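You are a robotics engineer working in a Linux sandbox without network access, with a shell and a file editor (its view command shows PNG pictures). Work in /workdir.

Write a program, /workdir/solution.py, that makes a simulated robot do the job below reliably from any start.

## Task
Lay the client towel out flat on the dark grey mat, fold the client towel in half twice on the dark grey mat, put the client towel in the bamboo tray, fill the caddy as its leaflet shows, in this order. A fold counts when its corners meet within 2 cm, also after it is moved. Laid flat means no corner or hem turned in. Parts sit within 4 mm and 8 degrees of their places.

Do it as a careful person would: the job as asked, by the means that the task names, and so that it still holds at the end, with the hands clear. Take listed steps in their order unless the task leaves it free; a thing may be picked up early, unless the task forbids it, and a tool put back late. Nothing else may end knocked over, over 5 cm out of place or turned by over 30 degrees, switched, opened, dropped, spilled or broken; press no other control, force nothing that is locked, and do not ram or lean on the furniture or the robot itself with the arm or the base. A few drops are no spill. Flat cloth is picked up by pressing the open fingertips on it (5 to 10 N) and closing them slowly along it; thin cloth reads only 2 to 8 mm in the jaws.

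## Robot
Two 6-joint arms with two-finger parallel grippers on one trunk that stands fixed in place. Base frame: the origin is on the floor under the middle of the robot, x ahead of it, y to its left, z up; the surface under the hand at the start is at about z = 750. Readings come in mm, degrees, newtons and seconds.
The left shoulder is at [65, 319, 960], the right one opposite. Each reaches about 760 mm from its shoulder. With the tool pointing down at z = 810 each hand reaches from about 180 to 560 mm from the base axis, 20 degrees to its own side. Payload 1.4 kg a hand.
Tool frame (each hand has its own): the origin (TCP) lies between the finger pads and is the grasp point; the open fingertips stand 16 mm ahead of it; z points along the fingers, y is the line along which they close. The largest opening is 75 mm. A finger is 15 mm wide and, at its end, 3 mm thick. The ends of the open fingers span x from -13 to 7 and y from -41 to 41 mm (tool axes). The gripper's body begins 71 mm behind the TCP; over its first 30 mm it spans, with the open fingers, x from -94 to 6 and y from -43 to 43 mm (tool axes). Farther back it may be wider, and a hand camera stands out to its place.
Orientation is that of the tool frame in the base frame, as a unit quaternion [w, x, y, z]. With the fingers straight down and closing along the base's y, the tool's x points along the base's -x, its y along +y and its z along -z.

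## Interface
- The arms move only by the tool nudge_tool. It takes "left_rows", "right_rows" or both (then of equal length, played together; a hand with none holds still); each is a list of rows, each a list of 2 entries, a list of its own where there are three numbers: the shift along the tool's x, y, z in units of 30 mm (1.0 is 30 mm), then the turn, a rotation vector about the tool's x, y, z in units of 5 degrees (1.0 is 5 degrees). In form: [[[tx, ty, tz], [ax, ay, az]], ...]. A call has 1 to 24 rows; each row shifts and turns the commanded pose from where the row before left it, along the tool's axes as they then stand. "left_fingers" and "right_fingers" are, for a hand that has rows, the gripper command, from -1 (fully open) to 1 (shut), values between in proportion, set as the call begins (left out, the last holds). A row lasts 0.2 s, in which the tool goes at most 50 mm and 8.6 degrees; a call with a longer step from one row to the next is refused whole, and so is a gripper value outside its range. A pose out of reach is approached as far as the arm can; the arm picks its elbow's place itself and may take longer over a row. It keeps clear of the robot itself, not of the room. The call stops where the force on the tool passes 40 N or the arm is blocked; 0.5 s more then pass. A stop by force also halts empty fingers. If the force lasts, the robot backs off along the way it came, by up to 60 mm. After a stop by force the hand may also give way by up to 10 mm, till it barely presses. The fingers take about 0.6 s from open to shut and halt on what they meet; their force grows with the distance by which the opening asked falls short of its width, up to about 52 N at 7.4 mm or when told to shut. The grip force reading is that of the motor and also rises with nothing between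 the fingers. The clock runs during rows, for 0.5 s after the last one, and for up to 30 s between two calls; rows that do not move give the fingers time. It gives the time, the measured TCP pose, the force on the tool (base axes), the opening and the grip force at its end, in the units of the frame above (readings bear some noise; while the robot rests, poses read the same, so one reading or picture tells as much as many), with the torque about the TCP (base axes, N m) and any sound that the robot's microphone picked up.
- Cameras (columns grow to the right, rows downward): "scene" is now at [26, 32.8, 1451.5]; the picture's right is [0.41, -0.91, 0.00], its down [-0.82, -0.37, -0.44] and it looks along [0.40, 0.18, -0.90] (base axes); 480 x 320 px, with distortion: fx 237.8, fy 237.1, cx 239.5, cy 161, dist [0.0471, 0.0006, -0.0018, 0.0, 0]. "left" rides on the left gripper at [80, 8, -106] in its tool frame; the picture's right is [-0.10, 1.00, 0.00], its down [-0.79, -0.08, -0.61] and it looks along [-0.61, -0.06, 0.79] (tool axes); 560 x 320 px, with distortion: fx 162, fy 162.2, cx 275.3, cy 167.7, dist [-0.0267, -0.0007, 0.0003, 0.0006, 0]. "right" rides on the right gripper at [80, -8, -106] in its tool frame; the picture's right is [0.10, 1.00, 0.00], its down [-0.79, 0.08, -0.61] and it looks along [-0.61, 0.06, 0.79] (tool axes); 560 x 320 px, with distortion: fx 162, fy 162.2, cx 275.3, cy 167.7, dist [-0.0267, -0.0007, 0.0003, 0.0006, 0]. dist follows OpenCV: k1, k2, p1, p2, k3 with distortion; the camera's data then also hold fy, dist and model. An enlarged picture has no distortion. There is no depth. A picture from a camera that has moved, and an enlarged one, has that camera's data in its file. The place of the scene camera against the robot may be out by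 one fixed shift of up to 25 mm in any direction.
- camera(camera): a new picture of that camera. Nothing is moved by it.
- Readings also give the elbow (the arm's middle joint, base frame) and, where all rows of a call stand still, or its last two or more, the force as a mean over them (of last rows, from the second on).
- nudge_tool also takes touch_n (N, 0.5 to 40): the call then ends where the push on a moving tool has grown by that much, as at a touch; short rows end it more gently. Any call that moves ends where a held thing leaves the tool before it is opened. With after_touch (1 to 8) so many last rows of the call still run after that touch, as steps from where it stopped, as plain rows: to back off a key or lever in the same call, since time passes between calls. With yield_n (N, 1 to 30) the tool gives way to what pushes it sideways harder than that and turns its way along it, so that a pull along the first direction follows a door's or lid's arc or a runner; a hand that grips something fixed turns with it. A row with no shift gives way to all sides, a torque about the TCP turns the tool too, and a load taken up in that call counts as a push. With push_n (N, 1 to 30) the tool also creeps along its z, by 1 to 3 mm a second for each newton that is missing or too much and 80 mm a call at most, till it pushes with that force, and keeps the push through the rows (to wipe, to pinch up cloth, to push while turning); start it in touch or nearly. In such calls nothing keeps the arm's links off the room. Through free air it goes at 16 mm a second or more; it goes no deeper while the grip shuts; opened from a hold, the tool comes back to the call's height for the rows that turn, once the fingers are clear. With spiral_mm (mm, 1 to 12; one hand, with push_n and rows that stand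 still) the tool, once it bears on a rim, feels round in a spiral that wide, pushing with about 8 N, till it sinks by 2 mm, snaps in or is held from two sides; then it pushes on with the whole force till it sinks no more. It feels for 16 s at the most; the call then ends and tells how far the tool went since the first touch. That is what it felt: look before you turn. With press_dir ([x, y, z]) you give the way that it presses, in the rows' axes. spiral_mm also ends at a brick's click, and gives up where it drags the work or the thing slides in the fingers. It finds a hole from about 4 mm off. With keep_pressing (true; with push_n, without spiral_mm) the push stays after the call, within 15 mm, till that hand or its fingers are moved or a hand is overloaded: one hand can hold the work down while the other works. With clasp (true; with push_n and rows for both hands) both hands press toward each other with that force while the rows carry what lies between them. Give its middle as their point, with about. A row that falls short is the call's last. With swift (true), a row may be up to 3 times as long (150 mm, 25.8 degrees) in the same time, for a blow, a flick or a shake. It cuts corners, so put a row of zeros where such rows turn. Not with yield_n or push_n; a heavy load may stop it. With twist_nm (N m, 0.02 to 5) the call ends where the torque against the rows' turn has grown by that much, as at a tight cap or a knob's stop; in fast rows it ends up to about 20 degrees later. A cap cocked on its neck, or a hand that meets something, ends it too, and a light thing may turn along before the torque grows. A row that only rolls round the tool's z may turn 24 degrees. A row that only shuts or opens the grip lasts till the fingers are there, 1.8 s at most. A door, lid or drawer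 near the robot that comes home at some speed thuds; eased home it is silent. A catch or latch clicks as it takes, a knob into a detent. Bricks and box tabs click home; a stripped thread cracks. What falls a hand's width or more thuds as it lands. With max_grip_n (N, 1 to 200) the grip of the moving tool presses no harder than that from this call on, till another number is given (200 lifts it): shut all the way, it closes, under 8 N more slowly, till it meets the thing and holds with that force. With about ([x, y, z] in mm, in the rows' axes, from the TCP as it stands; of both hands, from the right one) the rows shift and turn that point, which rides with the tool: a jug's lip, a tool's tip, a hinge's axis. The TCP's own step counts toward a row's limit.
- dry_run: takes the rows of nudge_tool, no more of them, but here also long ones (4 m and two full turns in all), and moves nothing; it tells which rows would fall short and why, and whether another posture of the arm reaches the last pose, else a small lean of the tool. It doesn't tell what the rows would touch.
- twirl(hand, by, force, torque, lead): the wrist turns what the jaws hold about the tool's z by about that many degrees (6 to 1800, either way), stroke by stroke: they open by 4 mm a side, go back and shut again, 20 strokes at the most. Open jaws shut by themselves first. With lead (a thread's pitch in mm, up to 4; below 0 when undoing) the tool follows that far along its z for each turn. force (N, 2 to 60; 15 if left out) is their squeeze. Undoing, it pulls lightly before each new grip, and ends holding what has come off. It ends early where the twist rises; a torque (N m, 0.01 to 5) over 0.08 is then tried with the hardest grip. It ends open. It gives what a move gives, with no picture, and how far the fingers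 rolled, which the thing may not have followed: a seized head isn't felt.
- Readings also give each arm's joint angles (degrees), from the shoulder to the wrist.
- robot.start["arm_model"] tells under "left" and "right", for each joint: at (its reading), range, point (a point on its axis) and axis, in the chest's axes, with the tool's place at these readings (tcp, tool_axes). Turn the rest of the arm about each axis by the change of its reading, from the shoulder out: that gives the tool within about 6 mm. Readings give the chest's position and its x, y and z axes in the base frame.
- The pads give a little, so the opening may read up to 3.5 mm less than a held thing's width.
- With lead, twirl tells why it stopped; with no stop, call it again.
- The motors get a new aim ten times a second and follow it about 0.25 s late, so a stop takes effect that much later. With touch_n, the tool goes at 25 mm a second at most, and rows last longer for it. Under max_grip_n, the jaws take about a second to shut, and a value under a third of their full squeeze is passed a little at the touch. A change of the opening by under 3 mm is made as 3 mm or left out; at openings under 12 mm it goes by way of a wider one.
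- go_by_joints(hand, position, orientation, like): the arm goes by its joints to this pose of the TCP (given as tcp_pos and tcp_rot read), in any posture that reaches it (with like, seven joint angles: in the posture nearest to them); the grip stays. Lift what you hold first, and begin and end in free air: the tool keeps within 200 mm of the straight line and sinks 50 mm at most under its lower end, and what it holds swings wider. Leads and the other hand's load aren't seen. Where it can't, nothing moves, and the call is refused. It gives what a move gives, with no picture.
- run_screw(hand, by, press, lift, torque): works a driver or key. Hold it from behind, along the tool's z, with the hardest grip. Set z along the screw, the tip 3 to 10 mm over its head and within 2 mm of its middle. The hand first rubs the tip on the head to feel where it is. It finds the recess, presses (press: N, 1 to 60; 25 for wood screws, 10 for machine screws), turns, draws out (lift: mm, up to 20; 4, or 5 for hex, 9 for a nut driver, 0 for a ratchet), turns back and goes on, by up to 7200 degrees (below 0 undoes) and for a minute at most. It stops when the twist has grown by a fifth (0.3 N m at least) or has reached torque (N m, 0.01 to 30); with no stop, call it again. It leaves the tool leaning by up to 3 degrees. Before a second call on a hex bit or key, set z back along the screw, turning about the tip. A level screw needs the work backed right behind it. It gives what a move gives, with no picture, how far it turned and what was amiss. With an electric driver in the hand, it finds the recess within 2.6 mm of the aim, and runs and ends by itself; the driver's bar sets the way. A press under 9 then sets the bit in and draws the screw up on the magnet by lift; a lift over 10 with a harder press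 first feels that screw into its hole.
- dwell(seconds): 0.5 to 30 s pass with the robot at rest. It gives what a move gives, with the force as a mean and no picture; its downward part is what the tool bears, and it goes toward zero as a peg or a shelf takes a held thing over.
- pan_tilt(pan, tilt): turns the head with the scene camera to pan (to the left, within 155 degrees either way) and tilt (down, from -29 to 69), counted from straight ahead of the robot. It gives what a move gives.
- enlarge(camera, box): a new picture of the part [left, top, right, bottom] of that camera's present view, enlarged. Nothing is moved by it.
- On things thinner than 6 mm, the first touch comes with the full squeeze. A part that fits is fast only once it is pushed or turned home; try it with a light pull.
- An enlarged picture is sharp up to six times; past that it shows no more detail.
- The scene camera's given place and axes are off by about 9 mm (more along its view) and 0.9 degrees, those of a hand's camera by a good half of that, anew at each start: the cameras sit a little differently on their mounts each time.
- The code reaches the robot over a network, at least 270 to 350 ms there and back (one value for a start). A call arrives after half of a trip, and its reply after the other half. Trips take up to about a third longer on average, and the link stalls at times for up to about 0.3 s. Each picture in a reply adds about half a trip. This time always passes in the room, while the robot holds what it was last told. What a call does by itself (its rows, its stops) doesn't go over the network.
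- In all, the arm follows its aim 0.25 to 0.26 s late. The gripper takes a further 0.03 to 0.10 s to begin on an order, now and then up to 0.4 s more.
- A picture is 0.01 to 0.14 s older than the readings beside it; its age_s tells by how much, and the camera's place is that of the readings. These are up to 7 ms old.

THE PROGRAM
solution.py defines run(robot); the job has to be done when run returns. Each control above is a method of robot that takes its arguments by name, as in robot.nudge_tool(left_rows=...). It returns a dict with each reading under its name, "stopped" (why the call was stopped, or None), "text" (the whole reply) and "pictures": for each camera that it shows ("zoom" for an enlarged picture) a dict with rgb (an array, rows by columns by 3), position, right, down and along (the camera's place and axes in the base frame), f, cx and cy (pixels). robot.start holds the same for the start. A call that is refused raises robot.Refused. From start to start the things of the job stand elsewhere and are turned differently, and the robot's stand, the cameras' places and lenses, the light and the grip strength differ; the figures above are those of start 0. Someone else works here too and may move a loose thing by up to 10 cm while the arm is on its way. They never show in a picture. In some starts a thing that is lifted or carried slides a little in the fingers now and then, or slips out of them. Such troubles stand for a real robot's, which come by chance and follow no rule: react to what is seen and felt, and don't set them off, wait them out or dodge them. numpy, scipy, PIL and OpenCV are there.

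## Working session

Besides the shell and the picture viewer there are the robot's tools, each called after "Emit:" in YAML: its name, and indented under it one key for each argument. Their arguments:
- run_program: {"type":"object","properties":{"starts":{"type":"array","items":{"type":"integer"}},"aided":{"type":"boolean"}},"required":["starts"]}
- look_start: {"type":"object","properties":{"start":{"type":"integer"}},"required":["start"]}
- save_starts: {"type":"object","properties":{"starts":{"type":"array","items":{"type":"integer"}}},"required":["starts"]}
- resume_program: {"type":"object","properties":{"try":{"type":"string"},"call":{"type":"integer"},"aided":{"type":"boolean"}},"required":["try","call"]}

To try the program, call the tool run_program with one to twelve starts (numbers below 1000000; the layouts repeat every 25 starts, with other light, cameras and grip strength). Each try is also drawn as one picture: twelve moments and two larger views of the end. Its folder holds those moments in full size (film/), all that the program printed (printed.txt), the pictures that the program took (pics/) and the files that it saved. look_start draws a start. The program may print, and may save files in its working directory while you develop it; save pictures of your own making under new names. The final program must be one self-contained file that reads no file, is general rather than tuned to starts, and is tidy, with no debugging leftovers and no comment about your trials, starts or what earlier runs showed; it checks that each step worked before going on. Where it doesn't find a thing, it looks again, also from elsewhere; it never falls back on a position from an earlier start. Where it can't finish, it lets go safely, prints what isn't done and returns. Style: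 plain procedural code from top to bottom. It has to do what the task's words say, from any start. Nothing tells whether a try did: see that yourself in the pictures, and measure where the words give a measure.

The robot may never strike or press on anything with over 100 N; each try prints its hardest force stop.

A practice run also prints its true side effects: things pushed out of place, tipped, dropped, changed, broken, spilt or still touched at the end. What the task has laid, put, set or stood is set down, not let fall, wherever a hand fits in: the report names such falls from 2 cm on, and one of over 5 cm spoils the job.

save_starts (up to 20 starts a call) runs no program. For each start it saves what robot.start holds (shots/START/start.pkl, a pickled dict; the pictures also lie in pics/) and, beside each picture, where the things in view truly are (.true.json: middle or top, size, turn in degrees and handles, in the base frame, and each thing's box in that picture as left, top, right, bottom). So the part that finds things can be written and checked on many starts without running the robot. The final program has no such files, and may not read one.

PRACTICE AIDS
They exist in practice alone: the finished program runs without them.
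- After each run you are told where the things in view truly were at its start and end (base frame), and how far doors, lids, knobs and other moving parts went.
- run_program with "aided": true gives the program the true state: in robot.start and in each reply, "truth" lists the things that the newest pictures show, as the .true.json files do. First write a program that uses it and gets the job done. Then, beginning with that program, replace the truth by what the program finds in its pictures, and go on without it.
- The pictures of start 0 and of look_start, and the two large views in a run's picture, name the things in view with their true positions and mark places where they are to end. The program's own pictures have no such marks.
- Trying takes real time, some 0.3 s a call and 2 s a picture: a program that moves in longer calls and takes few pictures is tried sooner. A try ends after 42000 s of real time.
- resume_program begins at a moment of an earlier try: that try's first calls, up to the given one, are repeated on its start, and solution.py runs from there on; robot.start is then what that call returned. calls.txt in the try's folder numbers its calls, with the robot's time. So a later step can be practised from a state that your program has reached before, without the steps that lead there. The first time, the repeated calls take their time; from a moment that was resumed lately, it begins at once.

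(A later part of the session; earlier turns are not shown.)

View /workdir/my/a.png

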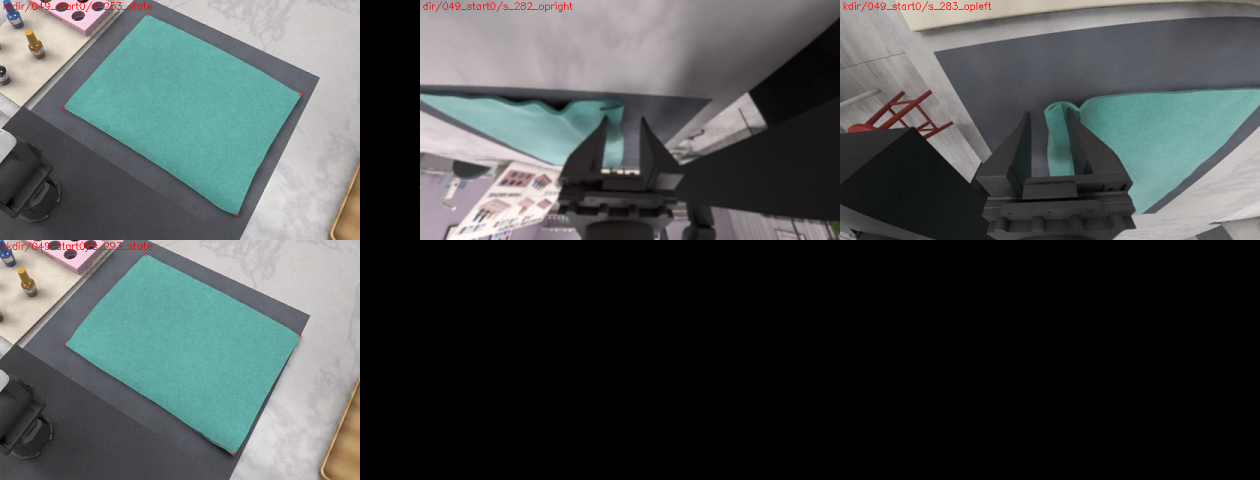

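```bash
cd /workdir && ls && ls src dev && wc -l src/*.py && cat src/p5_towel.py
```

```text
__pycache__
dev
my
pics
runs
shots
solution.py
src
start0
dev:
build.sh
c1.py
c1b.py
c2.py
c3.py
cad0.py
cal1.py
cal2.py
cal3.py
cal4.py
cal5.py
cal6.py
cal7.py
d1.py
e1.py
e10.py
e11.py
e12.py
e2.py
e3.py
e4.py
e5.py
e6.py
e7.py
e8.py
e9.py
ed.py
f1.py
g1.py
g2.py
gl.sh
grid.py
hooks.py
lay.py
lg.sh
lib0.py
m.sh
mont.py
montage.py
off.py
p5_old.txt
p5_old2.txt
plan_all.py
r.py
r1.py
seg.sh
sv.py
t1.py
t10.py
t11.py
t2.py
t3.py
t4.py
t5.py
t6.py
t7.py
t8.py
t9.py
x1.py
x2.py
x3.py
x4.py
x5.py
x6.py
x7.py
x8.py
x9.py

src:
p1_core.py
p2_vision.py
p3_motion.py
p4_grip.py
p5_towel.py
p6_sight.py
p7_parts.py
p9_main.py
  199 src/p1_core.py
  346 src/p2_vision.py
  274 src/p3_motion.py
   40 src/p4_grip.py
  453 src/p5_towel.py
  222 src/p6_sight.py
  304 src/p7_parts.py
   23 src/p9_main.py
 1861 total

# ---------------------------------------------------------------- the towel

TOWEL_SIZE = np.array([288.0, 392.0])
INSET = 20.0  # how far inside a corner the cloth is pinched
FLAP = 46.0  # how much of an edge is pinched up to turn it over: so little springs open again by itself
STAGGER = 10.0  # the first fold is laid askew by this much, as its lower layer has the longer way round the second fold


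def towel_outline(view, z):
    """The towel's outline at a height, anticlockwise, with a point every mm."""
    origin = np.array([120, -520])
    ground = at_height(np.stack(np.meshgrid(np.arange(600), np.arange(1200), indexing="ij"), -1) + origin, z)
    mask = has_colour(sample(view["image"], project(view, ground)), "towel").astype(np.uint8)
    mask = biggest_patch(cv2.morphologyEx(mask, cv2.MORPH_OPEN, np.ones((3, 3), np.uint8)))
    if mask.sum() < 5000:
        raise Failed("the towel is not in sight")
    rough = max(cv2.findContours(mask.astype(np.uint8), cv2.RETR_EXTERNAL, cv2.CHAIN_APPROX_NONE)[0], key=len)
    rough = gaussian_filter1d(rough[:, 0, ::-1] + origin + 0.0, 1.5, axis=0, mode="wrap")
    rough = rough if cv2.contourArea(rough.astype(np.float32), True) > 0 else rough[::-1]
    way = np.r_[0, np.cumsum(length(np.diff(rough, axis=0)))]
    return np.stack([np.interp(np.arange(way[-1]), way, values) for values in rough.T], 1)


def find_tips(outline):
    """The outline's pointed places, each with its angle and the heading from there into the cloth."""
    before, after = (heading((np.roll(outline, shift_by, 0) - outline).T) for shift_by in (35, -35))
    angles = (before - after) % 360
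    return [{"at": outline[k], "angle": angles[k], "inward": after[k] + angles[k] / 2}
            for k in np.flatnonzero((angles < 135) & (angles == minimum_filter1d(angles, 61, mode="wrap")))]


def see_towel(tag="", z=TABLE_Z + 4, camera="scene"):
    view = look(camera)
    view = zoom(view, at_height(towel_outline(view, z)[::10, None] + 30 * SQUARE, z))
    outline = towel_outline(view, z)
    towel = {"view": view, "outline": outline, "tips": find_tips(outline),
             "share": cv2.contourArea(outline.astype(np.float32)) / TOWEL_SIZE.prod()}
    tw(tag); note("SEEN", towel["share"], [(t["at"].round().astype(int).tolist(), int(t["angle"])) for t in towel["tips"]]); save(tag, view, true_corners() if DEV["truth"] else None)  # dev
    return towel


def hem_share(view, a, b):
    """Along how much of the way from a to b a hem shows, on the table or on top of other cloth."""
    across = direction(heading(b - a) + 90)
    strip = np.linspace(a, b, int(length(b - a) / 2))[:, None] + np.arange(-32, 33)[:, None] * across
    colours = np.nan_to_num(sample(view["image"], project(view, at_height(strip, TABLE_Z + 6))))
    shade = np.log(colours[..., 1] + 0.05) + has_colour(colours, "towel")
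    edge = np.minimum(abs(np.gradient(gaussian_filter1d(shade, 1.5, axis=0), axis=1)) / 0.025, 1)
    total = np.where(abs(np.arange(-32, 33)) < 10, 0.0, -99)
    for row in edge:
        total = row + np.maximum(total, maximum_filter1d(total, 3) - 0.2)
    return total[23:42].max() / len(edge)


def free_hems(towel):
    """The long hems that show, the fullest and cleanest first: a score, the right and left tips, and whether it is a far hem."""
    found = []
    for a, b in combinations(sorted(towel["tips"], key=lambda tip: length(tip["at"] - [60, -300])), 2):
        share = length(a["at"] - b["at"]) / TOWEL_SIZE[1]
        if 0.84 < share < 1.05:
            oddness = sum(min(max(abs(tip["angle"] - 97) - 7, 0), abs(tip["angle"] - 55)) for tip in (a, b))
            far = (towel["outline"].mean(0) - a["at"]) @ direction(heading(b["at"] - a["at"]) + 90) > 0
            found.append((hem_share(towel["view"], a["at"], b["at"]) - 3 * max(1 - share, 0) - oddness / 200, a, b, far))
    return sorted(found, key=lambda hem: -hem[0])


def corners_of(outline):
    """The four corners of a towel that lies about square to the robot: near right, far right, far left, near left."""
    angle = (cv2.minAreaRect(outline.astype(np.float32))[2] + 45) % 90 - 45
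    return outline[np.argmax(outline @ direction(angle + np.array([-135, -45, 45, 135])), 0)]


def lies_flat(towel):
    """Whether the towel lies across the mat in its full size, with four square corners and straight hems."""
    corners = corners_of(towel["outline"])
    sides = length(np.roll(corners, -1, 0) - corners)
    square = [any(length(tip["at"] - corner) < 10 and 72 < tip["angle"] < 108 for tip in towel["tips"]) for corner in corners]
    dent = max(abs(cv2.pointPolygonTest(corners.astype(np.float32), point, True)) for point in towel["outline"][::3])
    note("FLAT?", corners.ravel(), sides, square, dent, beyond_edge("mat", MAT_SIZE, corners).max())  # dev
    return all(square) and all(sides > np.tile(TOWEL_SIZE, 2) - 18) and dent < 15 and beyond_edge("mat", MAT_SIZE, corners).max() < 8


def cloth_pose(hand, xy, yaw, freedom):
    """A free pose in reach with the open fingertips on the table at xy, as upright and as near to a wished yaw as can be.

    Gives how far it is from the wish, and the pose."""
    tip, points, out = at_height(xy, TABLE_Z), gripper_points(70), outward(hand, xy)
    solids = obstacles() + [(flat_pose(S["mat"] + [0, 430, 0], TABLE_Z), [400, 200, 96])]  # wherever a part may stand
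    yaw = out + wrap(yaw - out)
    error = expected_error(hand, eased(hand, leaning_pose(tip, out, ahead=16)))[0]
    options = [(abs(extra) + 1.5 * abs(pitch) + 0.1 * abs(yaw + extra - out), yaw + extra, pitch)
               for extra in range(-freedom, freedom + 1, 10) for pitch in range(-20, 46, 5) if abs(yaw + extra - out) < 140]
    for cost, angle, pitch in sorted(options):
        T = leaning_pose(tip, angle, pitch * direction(angle), 16)
        if (T[0, 3] - error[0] > 172 + 57 * abs(direction(angle)[1]) and clearance(apply(T, points), solids) > 6
                and all(solve_arm(hand, offset(shifted(T, z * UP), -error))[1] > 6 for z in (-10, 60))):
            return cost, T
    return np.inf, None


def plan_pinch(hand, start, yaw, end, rotation):
    """The poses in which a hand pinches the cloth at start, square to yaw, and lets it go at end after turning by about rotation."""
    plans = []
    for wish in (yaw, yaw + 180):
        cost, first = cloth_pose(hand, start, wish, 90)
        if first is not None:
            more, last = cloth_pose(hand, end, yaw_and_lean(hand, first)[0] + rotation, 180)
            plans.append((cost + 0.7 * more, first, last))
    cost, first, last = min(plans, key=lambda plan: plan[0], default=(np.inf, None, None))
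    if cost == np.inf:
        raise Failed("the %s hand has no room at the towel" % hand)
    return first, last


def pinch(hand, T, width=70, thickness=5, push=7):
    """Press the open fingertips on the cloth and close them along it. Gives where they came down."""
    travel(hand, shifted(T, 90 * UP), width=75)
    locate_hand(look(hand))
    move({hand: shifted(T, (17 + thickness) * UP)}, width=width, soft=True)
    settle([hand], 2)
    move({hand: shifted(T, -12 * UP)}, step=4, touch_n=push - 1)
    a = difference(T, hand_pose(hand))[:3]  # dev
    down = (-T[2, :3]).tolist()
    shift([hand], 0, hold=3, push_n=push, press_dir=down, keep_pressing=True)
    spot = fingertips(hand)[:2]
    b = difference(T, hand_pose(hand))[:3]  # dev
    shift([hand], 0, hold=7, width=0, push_n=push, press_dir=down, max_grip_n=200)
    note("pinch", hand, T[:3, 3], yaw_and_lean(hand, T), a, b, "shut", difference(T, hand_pose(hand))[:3], "w", opening(hand))  # dev
    return spot


def holds_cloth(hand):
    return 0.8 < opening(hand) < 25


def check_hold(hands):
    for hand in hands:
        if not holds_cloth(hand):
            raise Failed("the %s hand has no hold on the towel" % hand)


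def inside(tip):
    return tip["at"] + INSET * direction(tip["inward"])


def fingertips(hand):
    return apply(hand_pose(hand), [0, 0, 16])


def aloft(hand, xy, height, yaw, lean=(0, 0)):
    """A pose in reach with the fingertips at a height over the table."""
    return eased(hand, leaning_pose(at_height(xy, TABLE_Z + height), outward(hand, xy) + wrap(yaw - outward(hand, xy)), lean, 16))


def let_go(hands, width):
    shift(hands, 0, hold=2, width=width)
    shift(hands, 50 * UP, step=15)


def smooth_down(lasts):
    """Set the pinched corners down and stroke the fingertips apart on them."""
    move({hand: shifted(T, UP) for hand, T in lasts.items()}, step=5, hold=1)
    let_go(list(lasts), 70)


def drop_edge(hands, way):
    """Let go of a pinched edge that is to lie along way. It leans on the leading finger while its flap swings open."""
    for width in (22, 42):
        shift(hands, at_height(-9 * way, 0), hold=1, width=width)
    if DEV.get("films"): hv("op", *hands)  # dev
    move({hand: [shifted(S["goal"][hand], at_height(far * way, rise)) for far, rise in ((25, 3), (52, 14), (52, 60))] for hand in hands}, step=9)


def lay_out(lasts, depth, run_in):
    """Lift the towel till it hangs by depth from the hands, run_in beyond their last poses, and draw it down to those."""
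    hands = list(lasts)
    first, last = ({hand: yaw_and_lean(hand, poses[hand]) for hand in hands} for poses in (S["goal"], lasts))
    starts, ends = (np.array([apply(poses[hand], [0, 0, 16])[:2] for hand in hands]) for poses in (S["goal"], lasts))
    was, along = starts[-1] - starts[0], ends[-1] - ends[0]
    before = np.r_[starts.mean(0), length(was), heading(along) + wrap(heading(was) - heading(along))]
    after = np.r_[ends.mean(0) + [run_in, 0], length(along), heading(along)]
    paths = {hand: [raised(hand, S["goal"][hand], TABLE_Z + 80)] for hand in hands}
    for share, height in ((0, 0.75 * depth), (0, depth + 30), (1 / 3, depth + 40), (2 / 3, depth + 40), (1, depth + 25)):
        x, y, span, angle = before + share * (after - before)
        for hand, sign in zip(hands, (-1, 1)):
            yaw = first[hand][0] + share * (last[hand] - first[hand])[0]
            paths[hand].append(aloft(hand, [x, y] + sign * span / 2 * direction(angle), height, yaw))
    move(paths, step=22, hold=5)
    v = look("scene"); tw("sheet"); save("sheet", v)  # dev
    check_hold(hands)
    way = (run_in - 10, depth + 5), (depth - 30, depth - 25), (60, 50), (20, 20), (0, 12)
    move({hand: [aloft(hand, end + [ahead, 0], height, last[hand][0], last[hand][1:] * (ahead < 100))
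                 for ahead, height in way] for hand, end in zip(hands, ends)}, step=18, soft=True)
    settle(hands, 3, 2)


def work_edge():
    """The right end of the room that it takes to spread the towel."""
    return min(-50, S["mat"][1] - 290)


def across_mat(x, inset, span):
    """Where the right and the left hand hold the towel when it lies across the mat, clear of the caddy."""
    y = S["mat"][1] - MAT_SIZE[1] / 2
    y = np.clip(box_around("caddy", 0)[:, 1].min() - TOWEL_SIZE[1] - 15, y + 5, y + 20)
    return np.array([[0, 0], [0, span]]) + [S["mat"][0] + x, y + inset]


def spread_by_diagonal(towel, attempt):
    """Hang the towel from one corner, take the lowest corner too and lay it down as a triangle, where a whole hem lies free."""
    middle, y, way = towel["outline"].mean(0), work_edge(), direction(60)
    tips = [tip for tip in towel["tips"] if cloth_pose("left", inside(tip), tip["inward"], 180)[1] is not None]
    if not tips:
        raise Failed("no corner of the towel is in reach")
    tips.sort(key=lambda tip: tip["angle"] - length(tip["at"] - middle) - tip["at"] @ [.5, .15])
    tip = tips[attempt // 2 % len(tips)]
    first, left = plan_pinch("left", inside(tip), tip["inward"], (S["stand"] + 270, y + 455), -85 - tip["inward"])
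    pinch("left", first)
    check_hold(["left"])
    yaw, foot = yaw_and_lean("left", first)[0], np.array([305, y + 30])
    over = np.clip(middle + [60, 0], [330, 0], [480, S["mat"][1]])
    trailing = np.clip(yaw_and_lean("left", left)[0] - 30, -110, 65)
    move({"left": [raised("left", S["goal"]["left"], TABLE_Z + 80), aloft("left", over, 300, yaw), aloft("left", over, 510, yaw)]}, step=25)
    check_hold(["left"])
    move({"left": aloft("left", foot, 510, trailing)}, step=15, hold=5)
    move({"left": [aloft("left", foot + far * way, height, trailing) for far, height in ((0, 460), (220, 300), (390, 220))]}, step=20, hold=2)
    check_hold(["left"])
    tip = min(see_towel("tail")["tips"], key=lambda tip: tip["at"] @ way)
    first, right = plan_pinch("right", inside(tip), tip["inward"], (S["stand"] + 300, y + 10), 95 - tip["inward"])
    pinch("right", first)
    check_hold(["right"])
    lay_out({"right": right, "left": left}, 225, 250)
    smooth_down({"right": right, "left": left})


def spread_by_corners(right, left):
    """Take the towel by the two ends of a long hem and lay it out across the mat."""
    hem = inside(left) - inside(right)
    ends = across_mat(-135, 0.7 * INSET, min(length(hem) + 15, TOWEL_SIZE[1] - 1.6 * INSET))
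    plans = {hand: plan_pinch(hand, inside(tip), tip["inward"], end, wrap(90 - heading(hem)))
             for hand, tip, end in zip(("right", "left"), (right, left), ends)}
    for hand, (first, _) in plans.items():
        pinch(hand, first)
        check_hold([hand])
    lasts = {hand: last for hand, (_, last) in plans.items()}
    lay_out(lasts, 285, 315)
    smooth_down(lasts)


def far_hem_poses(right, left):
    """The poses in which the hands pinch up a ridge along the far hem, next to its corners; None if one has no room."""
    yaw = heading(left - right)
    poses = {hand: cloth_pose(hand, corner - INSET * SIDE[hand] * direction(yaw) + FLAP / 2 * direction(yaw + 90), yaw + 90 + 90 * SIDE[hand], 0)[1]
             for hand, corner in (("right", right), ("left", left))}
    return None if any(T is None for T in poses.values()) else poses


def take_edge(poses, width=FLAP - 2):
    spots = {}
    for hand, T in poses.items():
        spots[hand] = pinch(hand, T, width)
        check_hold([hand])
    return spots


def spread_by_hem(poses):
    """Take the towel by a ridge along its far hem, which leaves the corners smooth, and lay it out the other way up."""
    spots, lasts = take_edge(poses), {}
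    for hand, end in zip(poses, across_mat(-105, INSET, max(length(spots["left"] - spots["right"]), 345))):
        _, *lean = yaw_and_lean(hand, poses[hand])
        lasts[hand] = aloft(hand, end, 0, -90 * SIDE[hand], (0, lean[1]))
    lay_out(lasts, 250, 292)
    drop_edge(list(lasts), direction(180))


def put_towel_down(trouble):
    """After a mishap: lay down on the mat what the hands still hold of the towel."""
    hands = [hand for hand in SIDE if holds_cloth(hand) and fingertips(hand)[2] > TABLE_Z + 40]
    if hands:
        height = min(fingertips(hand)[2] for hand in hands) - TABLE_Z
        rows = {"right": work_edge() + 130, "left": work_edge() + 330}
        move({hand: [aloft(hand, (x, rows[hand]), z, 20) for x, z in ((400, min(height, 350)), (280, 25))] for hand in hands}, step=16)
    back_off(trouble)


def spread_towel():
    """Lay the towel out flat on the mat. Gives its corners."""
    hem_tries, mishaps = 0, 0
    for _ in range(16):
        park()
        towel = see_towel("state")
        if lies_flat(towel):
            return corners_of(towel["outline"])
        hems = free_hems(towel) if towel["share"] > (0.7 if hem_tries else 0.35) and hem_tries < 4 else []
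        note("hems", [(round(s, 2), a["at"].round(), b["at"].round()) for s, a, b, _ in hems[:3]])  # dev
        hem_tries = hem_tries + 1 if hems and hems[0][0] > 0.3 else 0
        try:
            if not hem_tries:
                spread_by_diagonal(towel, mishaps)
                continue
            _, right, left, far = max(hems, key=lambda hem: hem[0] + 0.3 * hem[3])
            poses = far_hem_poses(right["at"], left["at"]) if far and towel["share"] > 0.8 else None
            if poses:
                spread_by_hem(poses)
            else:
                spread_by_corners(right, left)
        except Failed as trouble:
            hem_tries, mishaps = 2 * hem_tries, mishaps + 1
            put_towel_down(trouble)
    raise Failed("the towel does not lie flat")


def swing_edge(spots, way, stations, **options):
    """Carry a pinched edge through stations, each a distance from the hands' spots along way and a height."""
    angles = {hand: yaw_and_lean(hand, S["goal"][hand]) for hand in spots}
    move({hand: [aloft(hand, spot + far * way, height, angles[hand][0], angles[hand][1:]) for far, height in stations]
          for hand, spot in spots.items()}, step=13, **options)
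    check_hold(spots)


def lift_edge(spots, way, reach):
    """Raise a pinched edge half way over. Gives the corner that each hand sees lying ahead of it."""
    swing_edge(spots, way, reach * np.array([[0.12, 0.33], [0.45, 0.75], [0.95, 0.9]]))
    outlines = {hand: see_towel("mid" + hand, TABLE_Z + 5, hand)["outline"] for hand in spots}
    return {hand: outline[np.argmax(outline @ [-1, SIDE[hand]])] for hand, outline in outlines.items()}


def lay_edge(spots, way, reach, height):
    """Bring a raised edge down to a height over the spots, from where it falls open along way."""
    swing_edge(spots, way, [(-0.45 * reach, 0.75 * reach), (-0.13 * reach, 0.43 * reach), (0, height)], soft=True)
    settle(list(spots), 2)
    note("laid", *[fingertips(hand) - at_height(spots[hand], TABLE_Z) for hand in spots]); hv("laid", *spots)  # dev
    drop_edge(list(spots), way)


def fold_lengthwise(corners):
    """Turn the far hem over on to the near one with both hands."""
    far = {"right": corners[1], "left": corners[2]}
    yaw, poses = heading(far["left"] - far["right"]), far_hem_poses(**far)
    if not poses:
        raise Failed("the hands have no room at the far hem")
    spots = take_edge(poses)
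    seats = {hand: (spots[hand] - far[hand]) @ direction(yaw + np.array([0, 90])) for hand in far}
    near = lift_edge(spots, direction(yaw + 90), 100)
    note("ENDS1", seats, near); gaps("f1mid")  # dev
    yaw = heading(near["left"] - near["right"])
    axes, half = direction(yaw + np.array([0, -90])), length(far["left"] - far["right"]) / 2
    lay_edge({hand: (near["left"] + near["right"]) / 2 + axes @ (seats[hand] + [STAGGER + SIDE[hand] * (half + 1), FLAP / 2])
              for hand in far}, direction(yaw + 90), 100, 16)


def fold_crosswise(strip):
    """Turn the strip's right end over on to its left end."""
    corners = corners_of(strip["outline"])
    yaw = heading(corners[3] - corners[0]) - 90
    axes = direction(yaw + np.array([0, 90]))
    local = (strip["outline"] - corners[0]) @ axes
    edge = local[abs(local[:, 0] - 64) < 10, 1].min()
    spots = take_edge({"left": aloft("left", corners[0] + axes @ [64, edge + FLAP / 2], 0, yaw)}, FLAP + 5)
    across, along = (spots["left"] - corners[0]) @ axes
    hv("pp", "left")  # dev
    corner = lift_edge(spots, axes[:, 1], 150)["left"]
    note("ENDS2", corners[0], edge, across, along, corner, "w", opening("left")); gaps("f2mid")  # dev
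    lay_edge({"left": corner + axes @ [across - 2, edge - along - FLAP / 2]}, axes[:, 1], 150, 27)


def slide_tray(place):
    """Take the tray by one of its long rims, and slide and turn it to a place. It turns most where it is farthest right."""
    def grip(at, z, inward=0):
        return leaning_pose(apply(flat_pose(at, z), [0, 3 + inward - TRAY_SIZE[1] / 2, 0]), at[2], ahead=16)

    S["regions"].pop("tray", None)
    for _ in range(5):
        travel("right", grip(S["tray"], TABLE_Z + 160, 70), width=75)
        find_again(look("right"), "tray")
        if length((S["tray"] - place) * [1, 1, 2]) < 15:
            return
        move({"right": [grip(S["tray"], TABLE_Z + z) for z in (60, 30)]}, width=32, soft=True)
        settle(["right"], 2)
        move({"right": grip(S["tray"], TABLE_Z - 12)}, step=4, touch_n=6)
        z = fingertips("right")[2] + 3
        move({"right": grip(S["tray"], z)}, width=0, hold=4, max_grip_n=200)
        note("tray", S["tray"], place, z, opening("right"))  # dev
        if 1 < opening("right") < 15:
            way = place - S["tray"]
            move({"right": [grip(S["tray"] + way * [k, k, k + np.sign(way[1]) * k * (1 - k)], z) for k in np.linspace(0.1, 1, 10)]}, step=14, hold=1)
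            S["tray"] = np.array(place)
        let_go(["right"], 30)
    raise Failed("the tray could not be slid")


def make_room():
    """Slide the tray off the mat for the time that the towel is spread, and turn it to take the folded towel lengthwise."""
    S["tray_home"] = S["tray"]
    slide_tray(np.array([S["mat"][0], work_edge() - 50 - TRAY_SIZE[0] / 2, 90]))


def frame_around(outline):
    """The middle, the size (across, along) and the yaw of the towel, where it lies about square to the robot."""
    yaw = (cv2.minAreaRect(outline.astype(np.float32))[2] + 45) % 90 - 45
    axes = direction(yaw + np.array([0, 90]))
    local = outline @ axes
    return axes @ (local.min(0) + local.max(0)) / 2, np.ptp(local, axis=0), yaw


def scoop_pose(xy, height, yaw, lean, width):
    """The tool leaning square to yaw with one finger over the other, the lower fingertip at xy and a height over the table."""
    T = leaning_pose(at_height(xy, TABLE_Z + height), yaw, lean * direction(yaw + 90), 16)
    return shifted(T, width / 2 * T[:3, 1])


def load_tray(stack):
    """Grip the folded towel by the bulge of its last fold, draw it over the tray's rim and set it down there."""
    middle, size, yaw = frame_around(stack["outline"])
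    way = direction(yaw + 90)
    fold = middle - size[1] / 2 * way
    travel("right", scoop_pose(fold - 25 * way, 60, yaw, 55, 55), width=55)
    locate_hand(look("right"))
    move({"right": scoop_pose(fold - 15 * way, 14, yaw, 55, 55)}, soft=True)
    settle(["right"], 2)
    move({"right": scoop_pose(fold - 15 * way, -12, yaw, 55, 55)}, step=4, touch_n=6)
    height = difference(scoop_pose(fold, 0, yaw, 55, 55), hand_pose("right"))[2]
    move({"right": [scoop_pose(fold + depth * way, height, yaw, 55, 55) for depth in (-15, 14)]}, step=5, hold=1)
    for depth, width in ((15, 43), (22, 31), (29, 20), (35, 8)):
        move({"right": scoop_pose(fold + depth * way, height + 1, yaw, 55, width)}, width=width)
    shift(["right"], 0, hold=3, width=0, max_grip_n=200)
    note("scoop", fold, size, yaw, height, "w", opening("right"))  # dev
    check_hold(["right"])
    end = S["tray"][:2] - [0, 72]
    move({"right": [scoop_pose(fold + 15 * way, 45, yaw, 55, 8), scoop_pose([end[0], fold[1] - 150], 48, 0, 55, 8),
                    scoop_pose(end + [0, 30], 45, 0, 50, 8), scoop_pose(end, 10, 0, 45, 8)]}, step=12, soft=True)
    check_hold(["right"])
    move({"right": scoop_pose(end, 10, 0, 45, 50)}, width=50, hold=1)
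    move({"right": [scoop_pose(end - [0, 30], z, 0, 35, 50) for z in (14, 60)]}, step=8)


def shake_out(towel):
    """Lift a badly folded towel by its top layer alone, so that it falls open, and lay it on the mat."""
    middle, corner = towel["outline"].mean(0), corners_of(towel["outline"])[3]
    hand = "right" if corner[1] < 60 else "left"
    for inward, width in ((45, 24), (55, 20), (65, 28), (75, 16), (85, 34)):
        spot = corner + inward * unit(middle - corner)
        pinch(hand, aloft(hand, spot, 0, 0), width, 25, 3)
        shift([hand], 25 * UP, step=8)
        note("shake", width, opening(hand))  # dev
        if 0.8 < opening(hand) < 6:
            break
        let_go([hand], 40)
    y = work_edge() + 170 + 70 * SIDE[hand]
    path = ((spot, 120), (middle, 470), ((340, y - 60), 470), ((360, y), 300), ((400, y + 130), 20))
    move({hand: [aloft(hand, xy, height, outward(hand, xy)) for xy, height in path]}, step=20)
    let_go([hand], 50)
```

```bash
cd /workdir && cat dev/r.py dev/g1.py dev/hooks.py dev/build.sh dev/gl.sh dev/m.sh && tail -60 runs/049_start0/printed.txt | cut -c1-220
```

```text
def run(robot):
    restore(robot, 'flat1'); DEV['stop'] = 1000; DEV['films'] = 1
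    try:
        t = see_towel('state')
        for k in range(2):
            c = corners_of(t['outline']); spread_by_hem(far_hem_poses(c[1], c[2])); park(); t = see_towel('state'); lies_flat(t)
        set_order(); checkpoint('flat5'); fold_lengthwise(corners_of(t['outline'])); park(); t = see_towel('fold1', 755); gaps('fold1')
    except Exception:
        note(traceback.format_exc()[-600:])

def gaps(tag):
    if not DEV['truth']: return
    act('camera', camera='scene'); C = true_corners()
    if 'order' in DEV:
        C = C[DEV['order']]  # layers 1..4
        note('GAPS', tag, C[0, :2].round(), (C[1] - C[0])[:2].round(), (C[2] - C[3])[:2].round(), (C[3] - C[0])[:2].round(), 'z', C[:, 2] - 750, 'max', max(length((a - b)[:2]) for a in C for b in C).round())
def hv(tag, *hands):
    for h in hands: save(tag + h, look(h))
def close_up(tag, h, c, yaw, z):
    travel(h, aloft(h, c, z + 70, yaw, 20 * direction(yaw)), width=75); v = look(h); v = zoom(v, at_height(c + 15 * direction(yaw) + 48 * SQUARE, TABLE_Z + z)); save(tag, v); note('CLOSE', tag, v['id'], c)
def set_order():
    C = true_corners()[:, :2]
    nr, fr, fl, nl = np.argmax(C @ direction(np.array([-135, -45, 45, 135])), 0); DEV['order'] = [nl, fl, fr, nr]
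def cycle(k):
    c = spread_towel(); set_order(); tw('FLAT'); checkpoint('flat%d' % k)
    try:
        fold_lengthwise(c); park(); t = see_towel('fold1', 755); gaps('fold1'); note('FRAME fold1', *frame_around(t['outline'])); checkpoint('strip%d' % k)
        c = corners_of(t['outline']); close_up('k1r', 'right', c[0], 60, 7); park(['right']); close_up('k1l', 'left', c[3], -60, 7)
        fold_crosswise(t); park(); t = see_towel('fold2', 762); gaps('fold2'); note('FRAME fold2', *frame_around(t['outline'])); checkpoint('stack%d' % k)
        close_up('k2', 'left', corners_of(t['outline'])[3], -60, 15); park()
        load_tray(t); travel('right', tool_pose(at_height(S['tray'], 950), 0)); t = see_towel('tray', 766, 'right'); gaps('tray'); note('FRAME tray', *frame_around(t['outline']), S['tray'])
        close_up('k3', 'right', corners_of(t['outline'])[3], -50, 19)
    except Failed as e:
        put_towel_down(e); park(); t = see_towel('state', 762)
    if S['reply']['time'] < DEV.get('until', 1e9): shake_out(t); return True

# ================================================================ dev hooks
import pickle, time, os, traceback
np.set_printoptions(precision=1, suppress=True, linewidth=200, legacy='1.25')
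DEV = dict(calls=0, truth={}, t0=time.time())
def note(*a):
    a = [round(float(x), 2) if isinstance(x, (float, np.floating)) else x for x in a]
    with open('log.txt', 'a') as f: print('%d|%.0fs' % (DEV['calls'], S['reply']['time']), *a, file=f)
    if a and isinstance(a[0], str) and a[0] == 'TROUBLE':
        DEV['troubles'] = DEV.get('troubles', 0) + 1
        if DEV['troubles'] > DEV.get('limit', 5): raise RuntimeError('too many troubles')
def record(control, arguments, reply):
    DEV['calls'] += 1
    if S['reply']['time'] > DEV.get('stop', 1e9): raise RuntimeError('time is up')
    for t in reply.get('truth') or []: DEV['truth'][t['name']] = t
    extra = [l for l in reply['text'].split('\n') if l and not l.startswith(('time', 'left', 'right', 'chest', 'head', 'stopped', 'stops so', 'scene', 'zoom', 'picture'))]
    if control not in ('camera', 'enlarge') and extra: note('TEXT', control, str(extra)[:300])
    if 'out of reach' in reply['text']: note('SHORT', [l[:250] for l in reply['text'].split('\n') if 'out of reach' in l])
    if reply.get('stopped') and 'as much as was asked' not in reply['stopped']: note('STOP', reply['stopped'][:200])
def keep(view):
    os.makedirs('v', exist_ok=True)
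    view['id'] = DEV['calls']
    pickle.dump(dict(view={k: v for k, v in view.items() if k not in ('image', 'bare')}, truth=DEV['truth'], S=small_state()), open('v/%d.pkl' % DEV['calls'], 'wb'))
def small_state():
    s = {k: v for k, v in S.items() if k not in ('robot', 'error_fit')}
    s['reply'] = {k: v for k, v in S['reply'].items() if k != 'pictures'}
    return s
def checkpoint(name):
    act('dwell', seconds=0.5)
    pickle.dump((small_state(), S['error_fit'], DEV), open('cp_%s.pkl' % name, 'wb')); note('CHECKPOINT', name, 'wall', int(time.time() - DEV['t0']))
def restore(robot, name):
    import glob
    best = None
    for f in glob.glob('/workdir/runs/*/cp_%s.pkl' % name):
        s, fit, d = pickle.load(open(f, 'rb'))
        e = sum(np.abs(np.subtract(s['reply'][k], robot.start[k])).sum() for k in ('left_tcp_pos', 'right_tcp_pos', 'time'))
        if best is None or e < best[0]: best = e, s, fit, d, f
    S.update(best[1], robot=robot, error_fit=best[2], reply=robot.start); DEV.update(best[3], t0=time.time()); note('restored', best[4], best[0])
    if 'stand' not in S: S["stand"] = np.mean([expected_error(hand, tool_pose([280, 200 * side, 800], 0))[0][0] for hand, side in SIDE.items()])
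def true_frame():
    return flat_pose(S['mat'], 0) @ np.linalg.inv(flat_pose(DEV['truth']['dark grey mat']['top'][:2] + [0], 0))
def true_corners():
    return apply(true_frame(), DEV['truth']['client towel']['own_corners'])
def tw(tag):
    if 'client towel' in DEV['truth']:
        C = true_corners()
        note('TOWEL', tag, C.round().astype(int).tolist(), 'open', DEV['truth']['client towel']['lies_open'], 'top', DEV['truth']['client towel']['top_z'], 'sides', length((C - np.roll(C, -1, 0))[:, :2]).round())
def save(tag, view, pts=None):
    m = np.ascontiguousarray(view['rgb'][..., ::-1])
    if pts is not None:
        for k, u in enumerate(project(view, at_height(np.reshape(pts, (-1, np.shape(pts)[-1])), 753) if np.shape(pts)[-1] == 2 else np.reshape(pts, (-1, 3)))):
            cv2.circle(m, (int(u[0]), int(u[1])), 2, (0, 0, 255))
    cv2.imwrite('s_%03d_%s.png' % (DEV['calls'], tag), m)
TN = {'base coat': 'base coat bottle', 'cherry polish': 'cherry polish bottle', 'top coat': 'top coat bottle', 'nail prep': 'nail prep bottle', 'brush': 'nail dusting brush', 'hand cream': 'hand cream tube', 'oil': 'small oil bottle'}
def tp(tag, name, T, score=0):
    m = apply(T, UP * height_of(name) / 2); t = DEV['truth'].get(TN[name])
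    note(tag, name, score, m, 'tilt %.1f yaw %.0f' % (np.degrees(np.arccos(min(1, T[2, 2]))), heading(T[:3, 2])), *(['| err', m - apply(true_frame(), t['centre']), t['tilt']] if t else []))
def save_part(tag, view, name, T):
    save(tag, view, apply(T, silhouette(name, apply(np.linalg.inv(T), view["pose"][:3, 3]))[0][::8]))
def result(name):
    t = DEV['truth']
    if t:
        act('camera', camera='left'); c = t['manicure caddy']
        note('RESULT', name, np.array(t[TN[name]]['centre']) - apply(flat_pose(c['centre'][:2] + [S['caddy'][2]], 0), at_height(HOLES[PARTS[name][3]], 0)) - UP * height_of(name) / 2, t[TN[name]]['tilt'], c['centre'])
def true_miss():
    t = DEV['truth']; name = DEV.get('part')
    if not t or not name or S.get('held') is None: return ''
    return '| true %s %s' % (np.array(t[TN[name]]['centre']) - apply(flat_pose(t['manicure caddy']['centre'][:2] + [S['caddy'][2]], HOLE_Z), at_height(HOLES[PARTS[name][3]], 0)) - (hand_pose('left') @ S['held'])[:3, 2] * height_of(name) / 2, t[TN[name]]['tilt'])
def restore_view(robot, run, i):
    d = pickle.load(open('/workdir/runs/%s/v/%d.pkl' % (run, i), 'rb'))
    S.update(dict(placed=set(), held=None, parts={}, heap=None)); S.update(d['S'], robot=robot, error_fit={}); DEV.update(calls=i, truth=d['truth'])
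    for h in SIDE:
        if S['sightings'][h]:
            last = S['sightings'][h]; K = np.block([[wa @ error_covariance(a, b) @ wb.T for b, wb, _ in last] for a, wa, _ in last])
            S['error_fit'][h] = np.linalg.inv(K + np.eye(len(K))), np.concatenate([v for _, _, v in last])
#!/bin/bash
# usage: dev/build.sh experiment.py
cd /workdir; cat src/p*.py dev/hooks.py "$@" > solution.py; python3 -m py_compile solution.py
#!/bin/bash
cd /workdir; dev/lg.sh $1 "${2:-GAPS\|TROUBLE\|Error\|SHORT\|STOP\|s   [a-z] }" ${3:-170} | sed 's/  */ /g; s/\[ /[/g; s/\. / /g; s/\.\]/]/g; s/^\([0-9]*\)|[0-9]*s /\1 /; s/GAPS //; s/\.0$//; s/-0 /0 /g'
#!/bin/bash
# usage: m.sh cols scale files...
cd /workdir; c=$1; s=$2; shift; shift; python3 dev/mont.py my/a.png $c "$@" && python3 -c "
import cv2; m=cv2.imread('my/a.png'); cv2.imwrite('my/a.png',cv2.resize(m,None,fx=$s,fy=$s,interpolation=cv2.INTER_AREA))"
```

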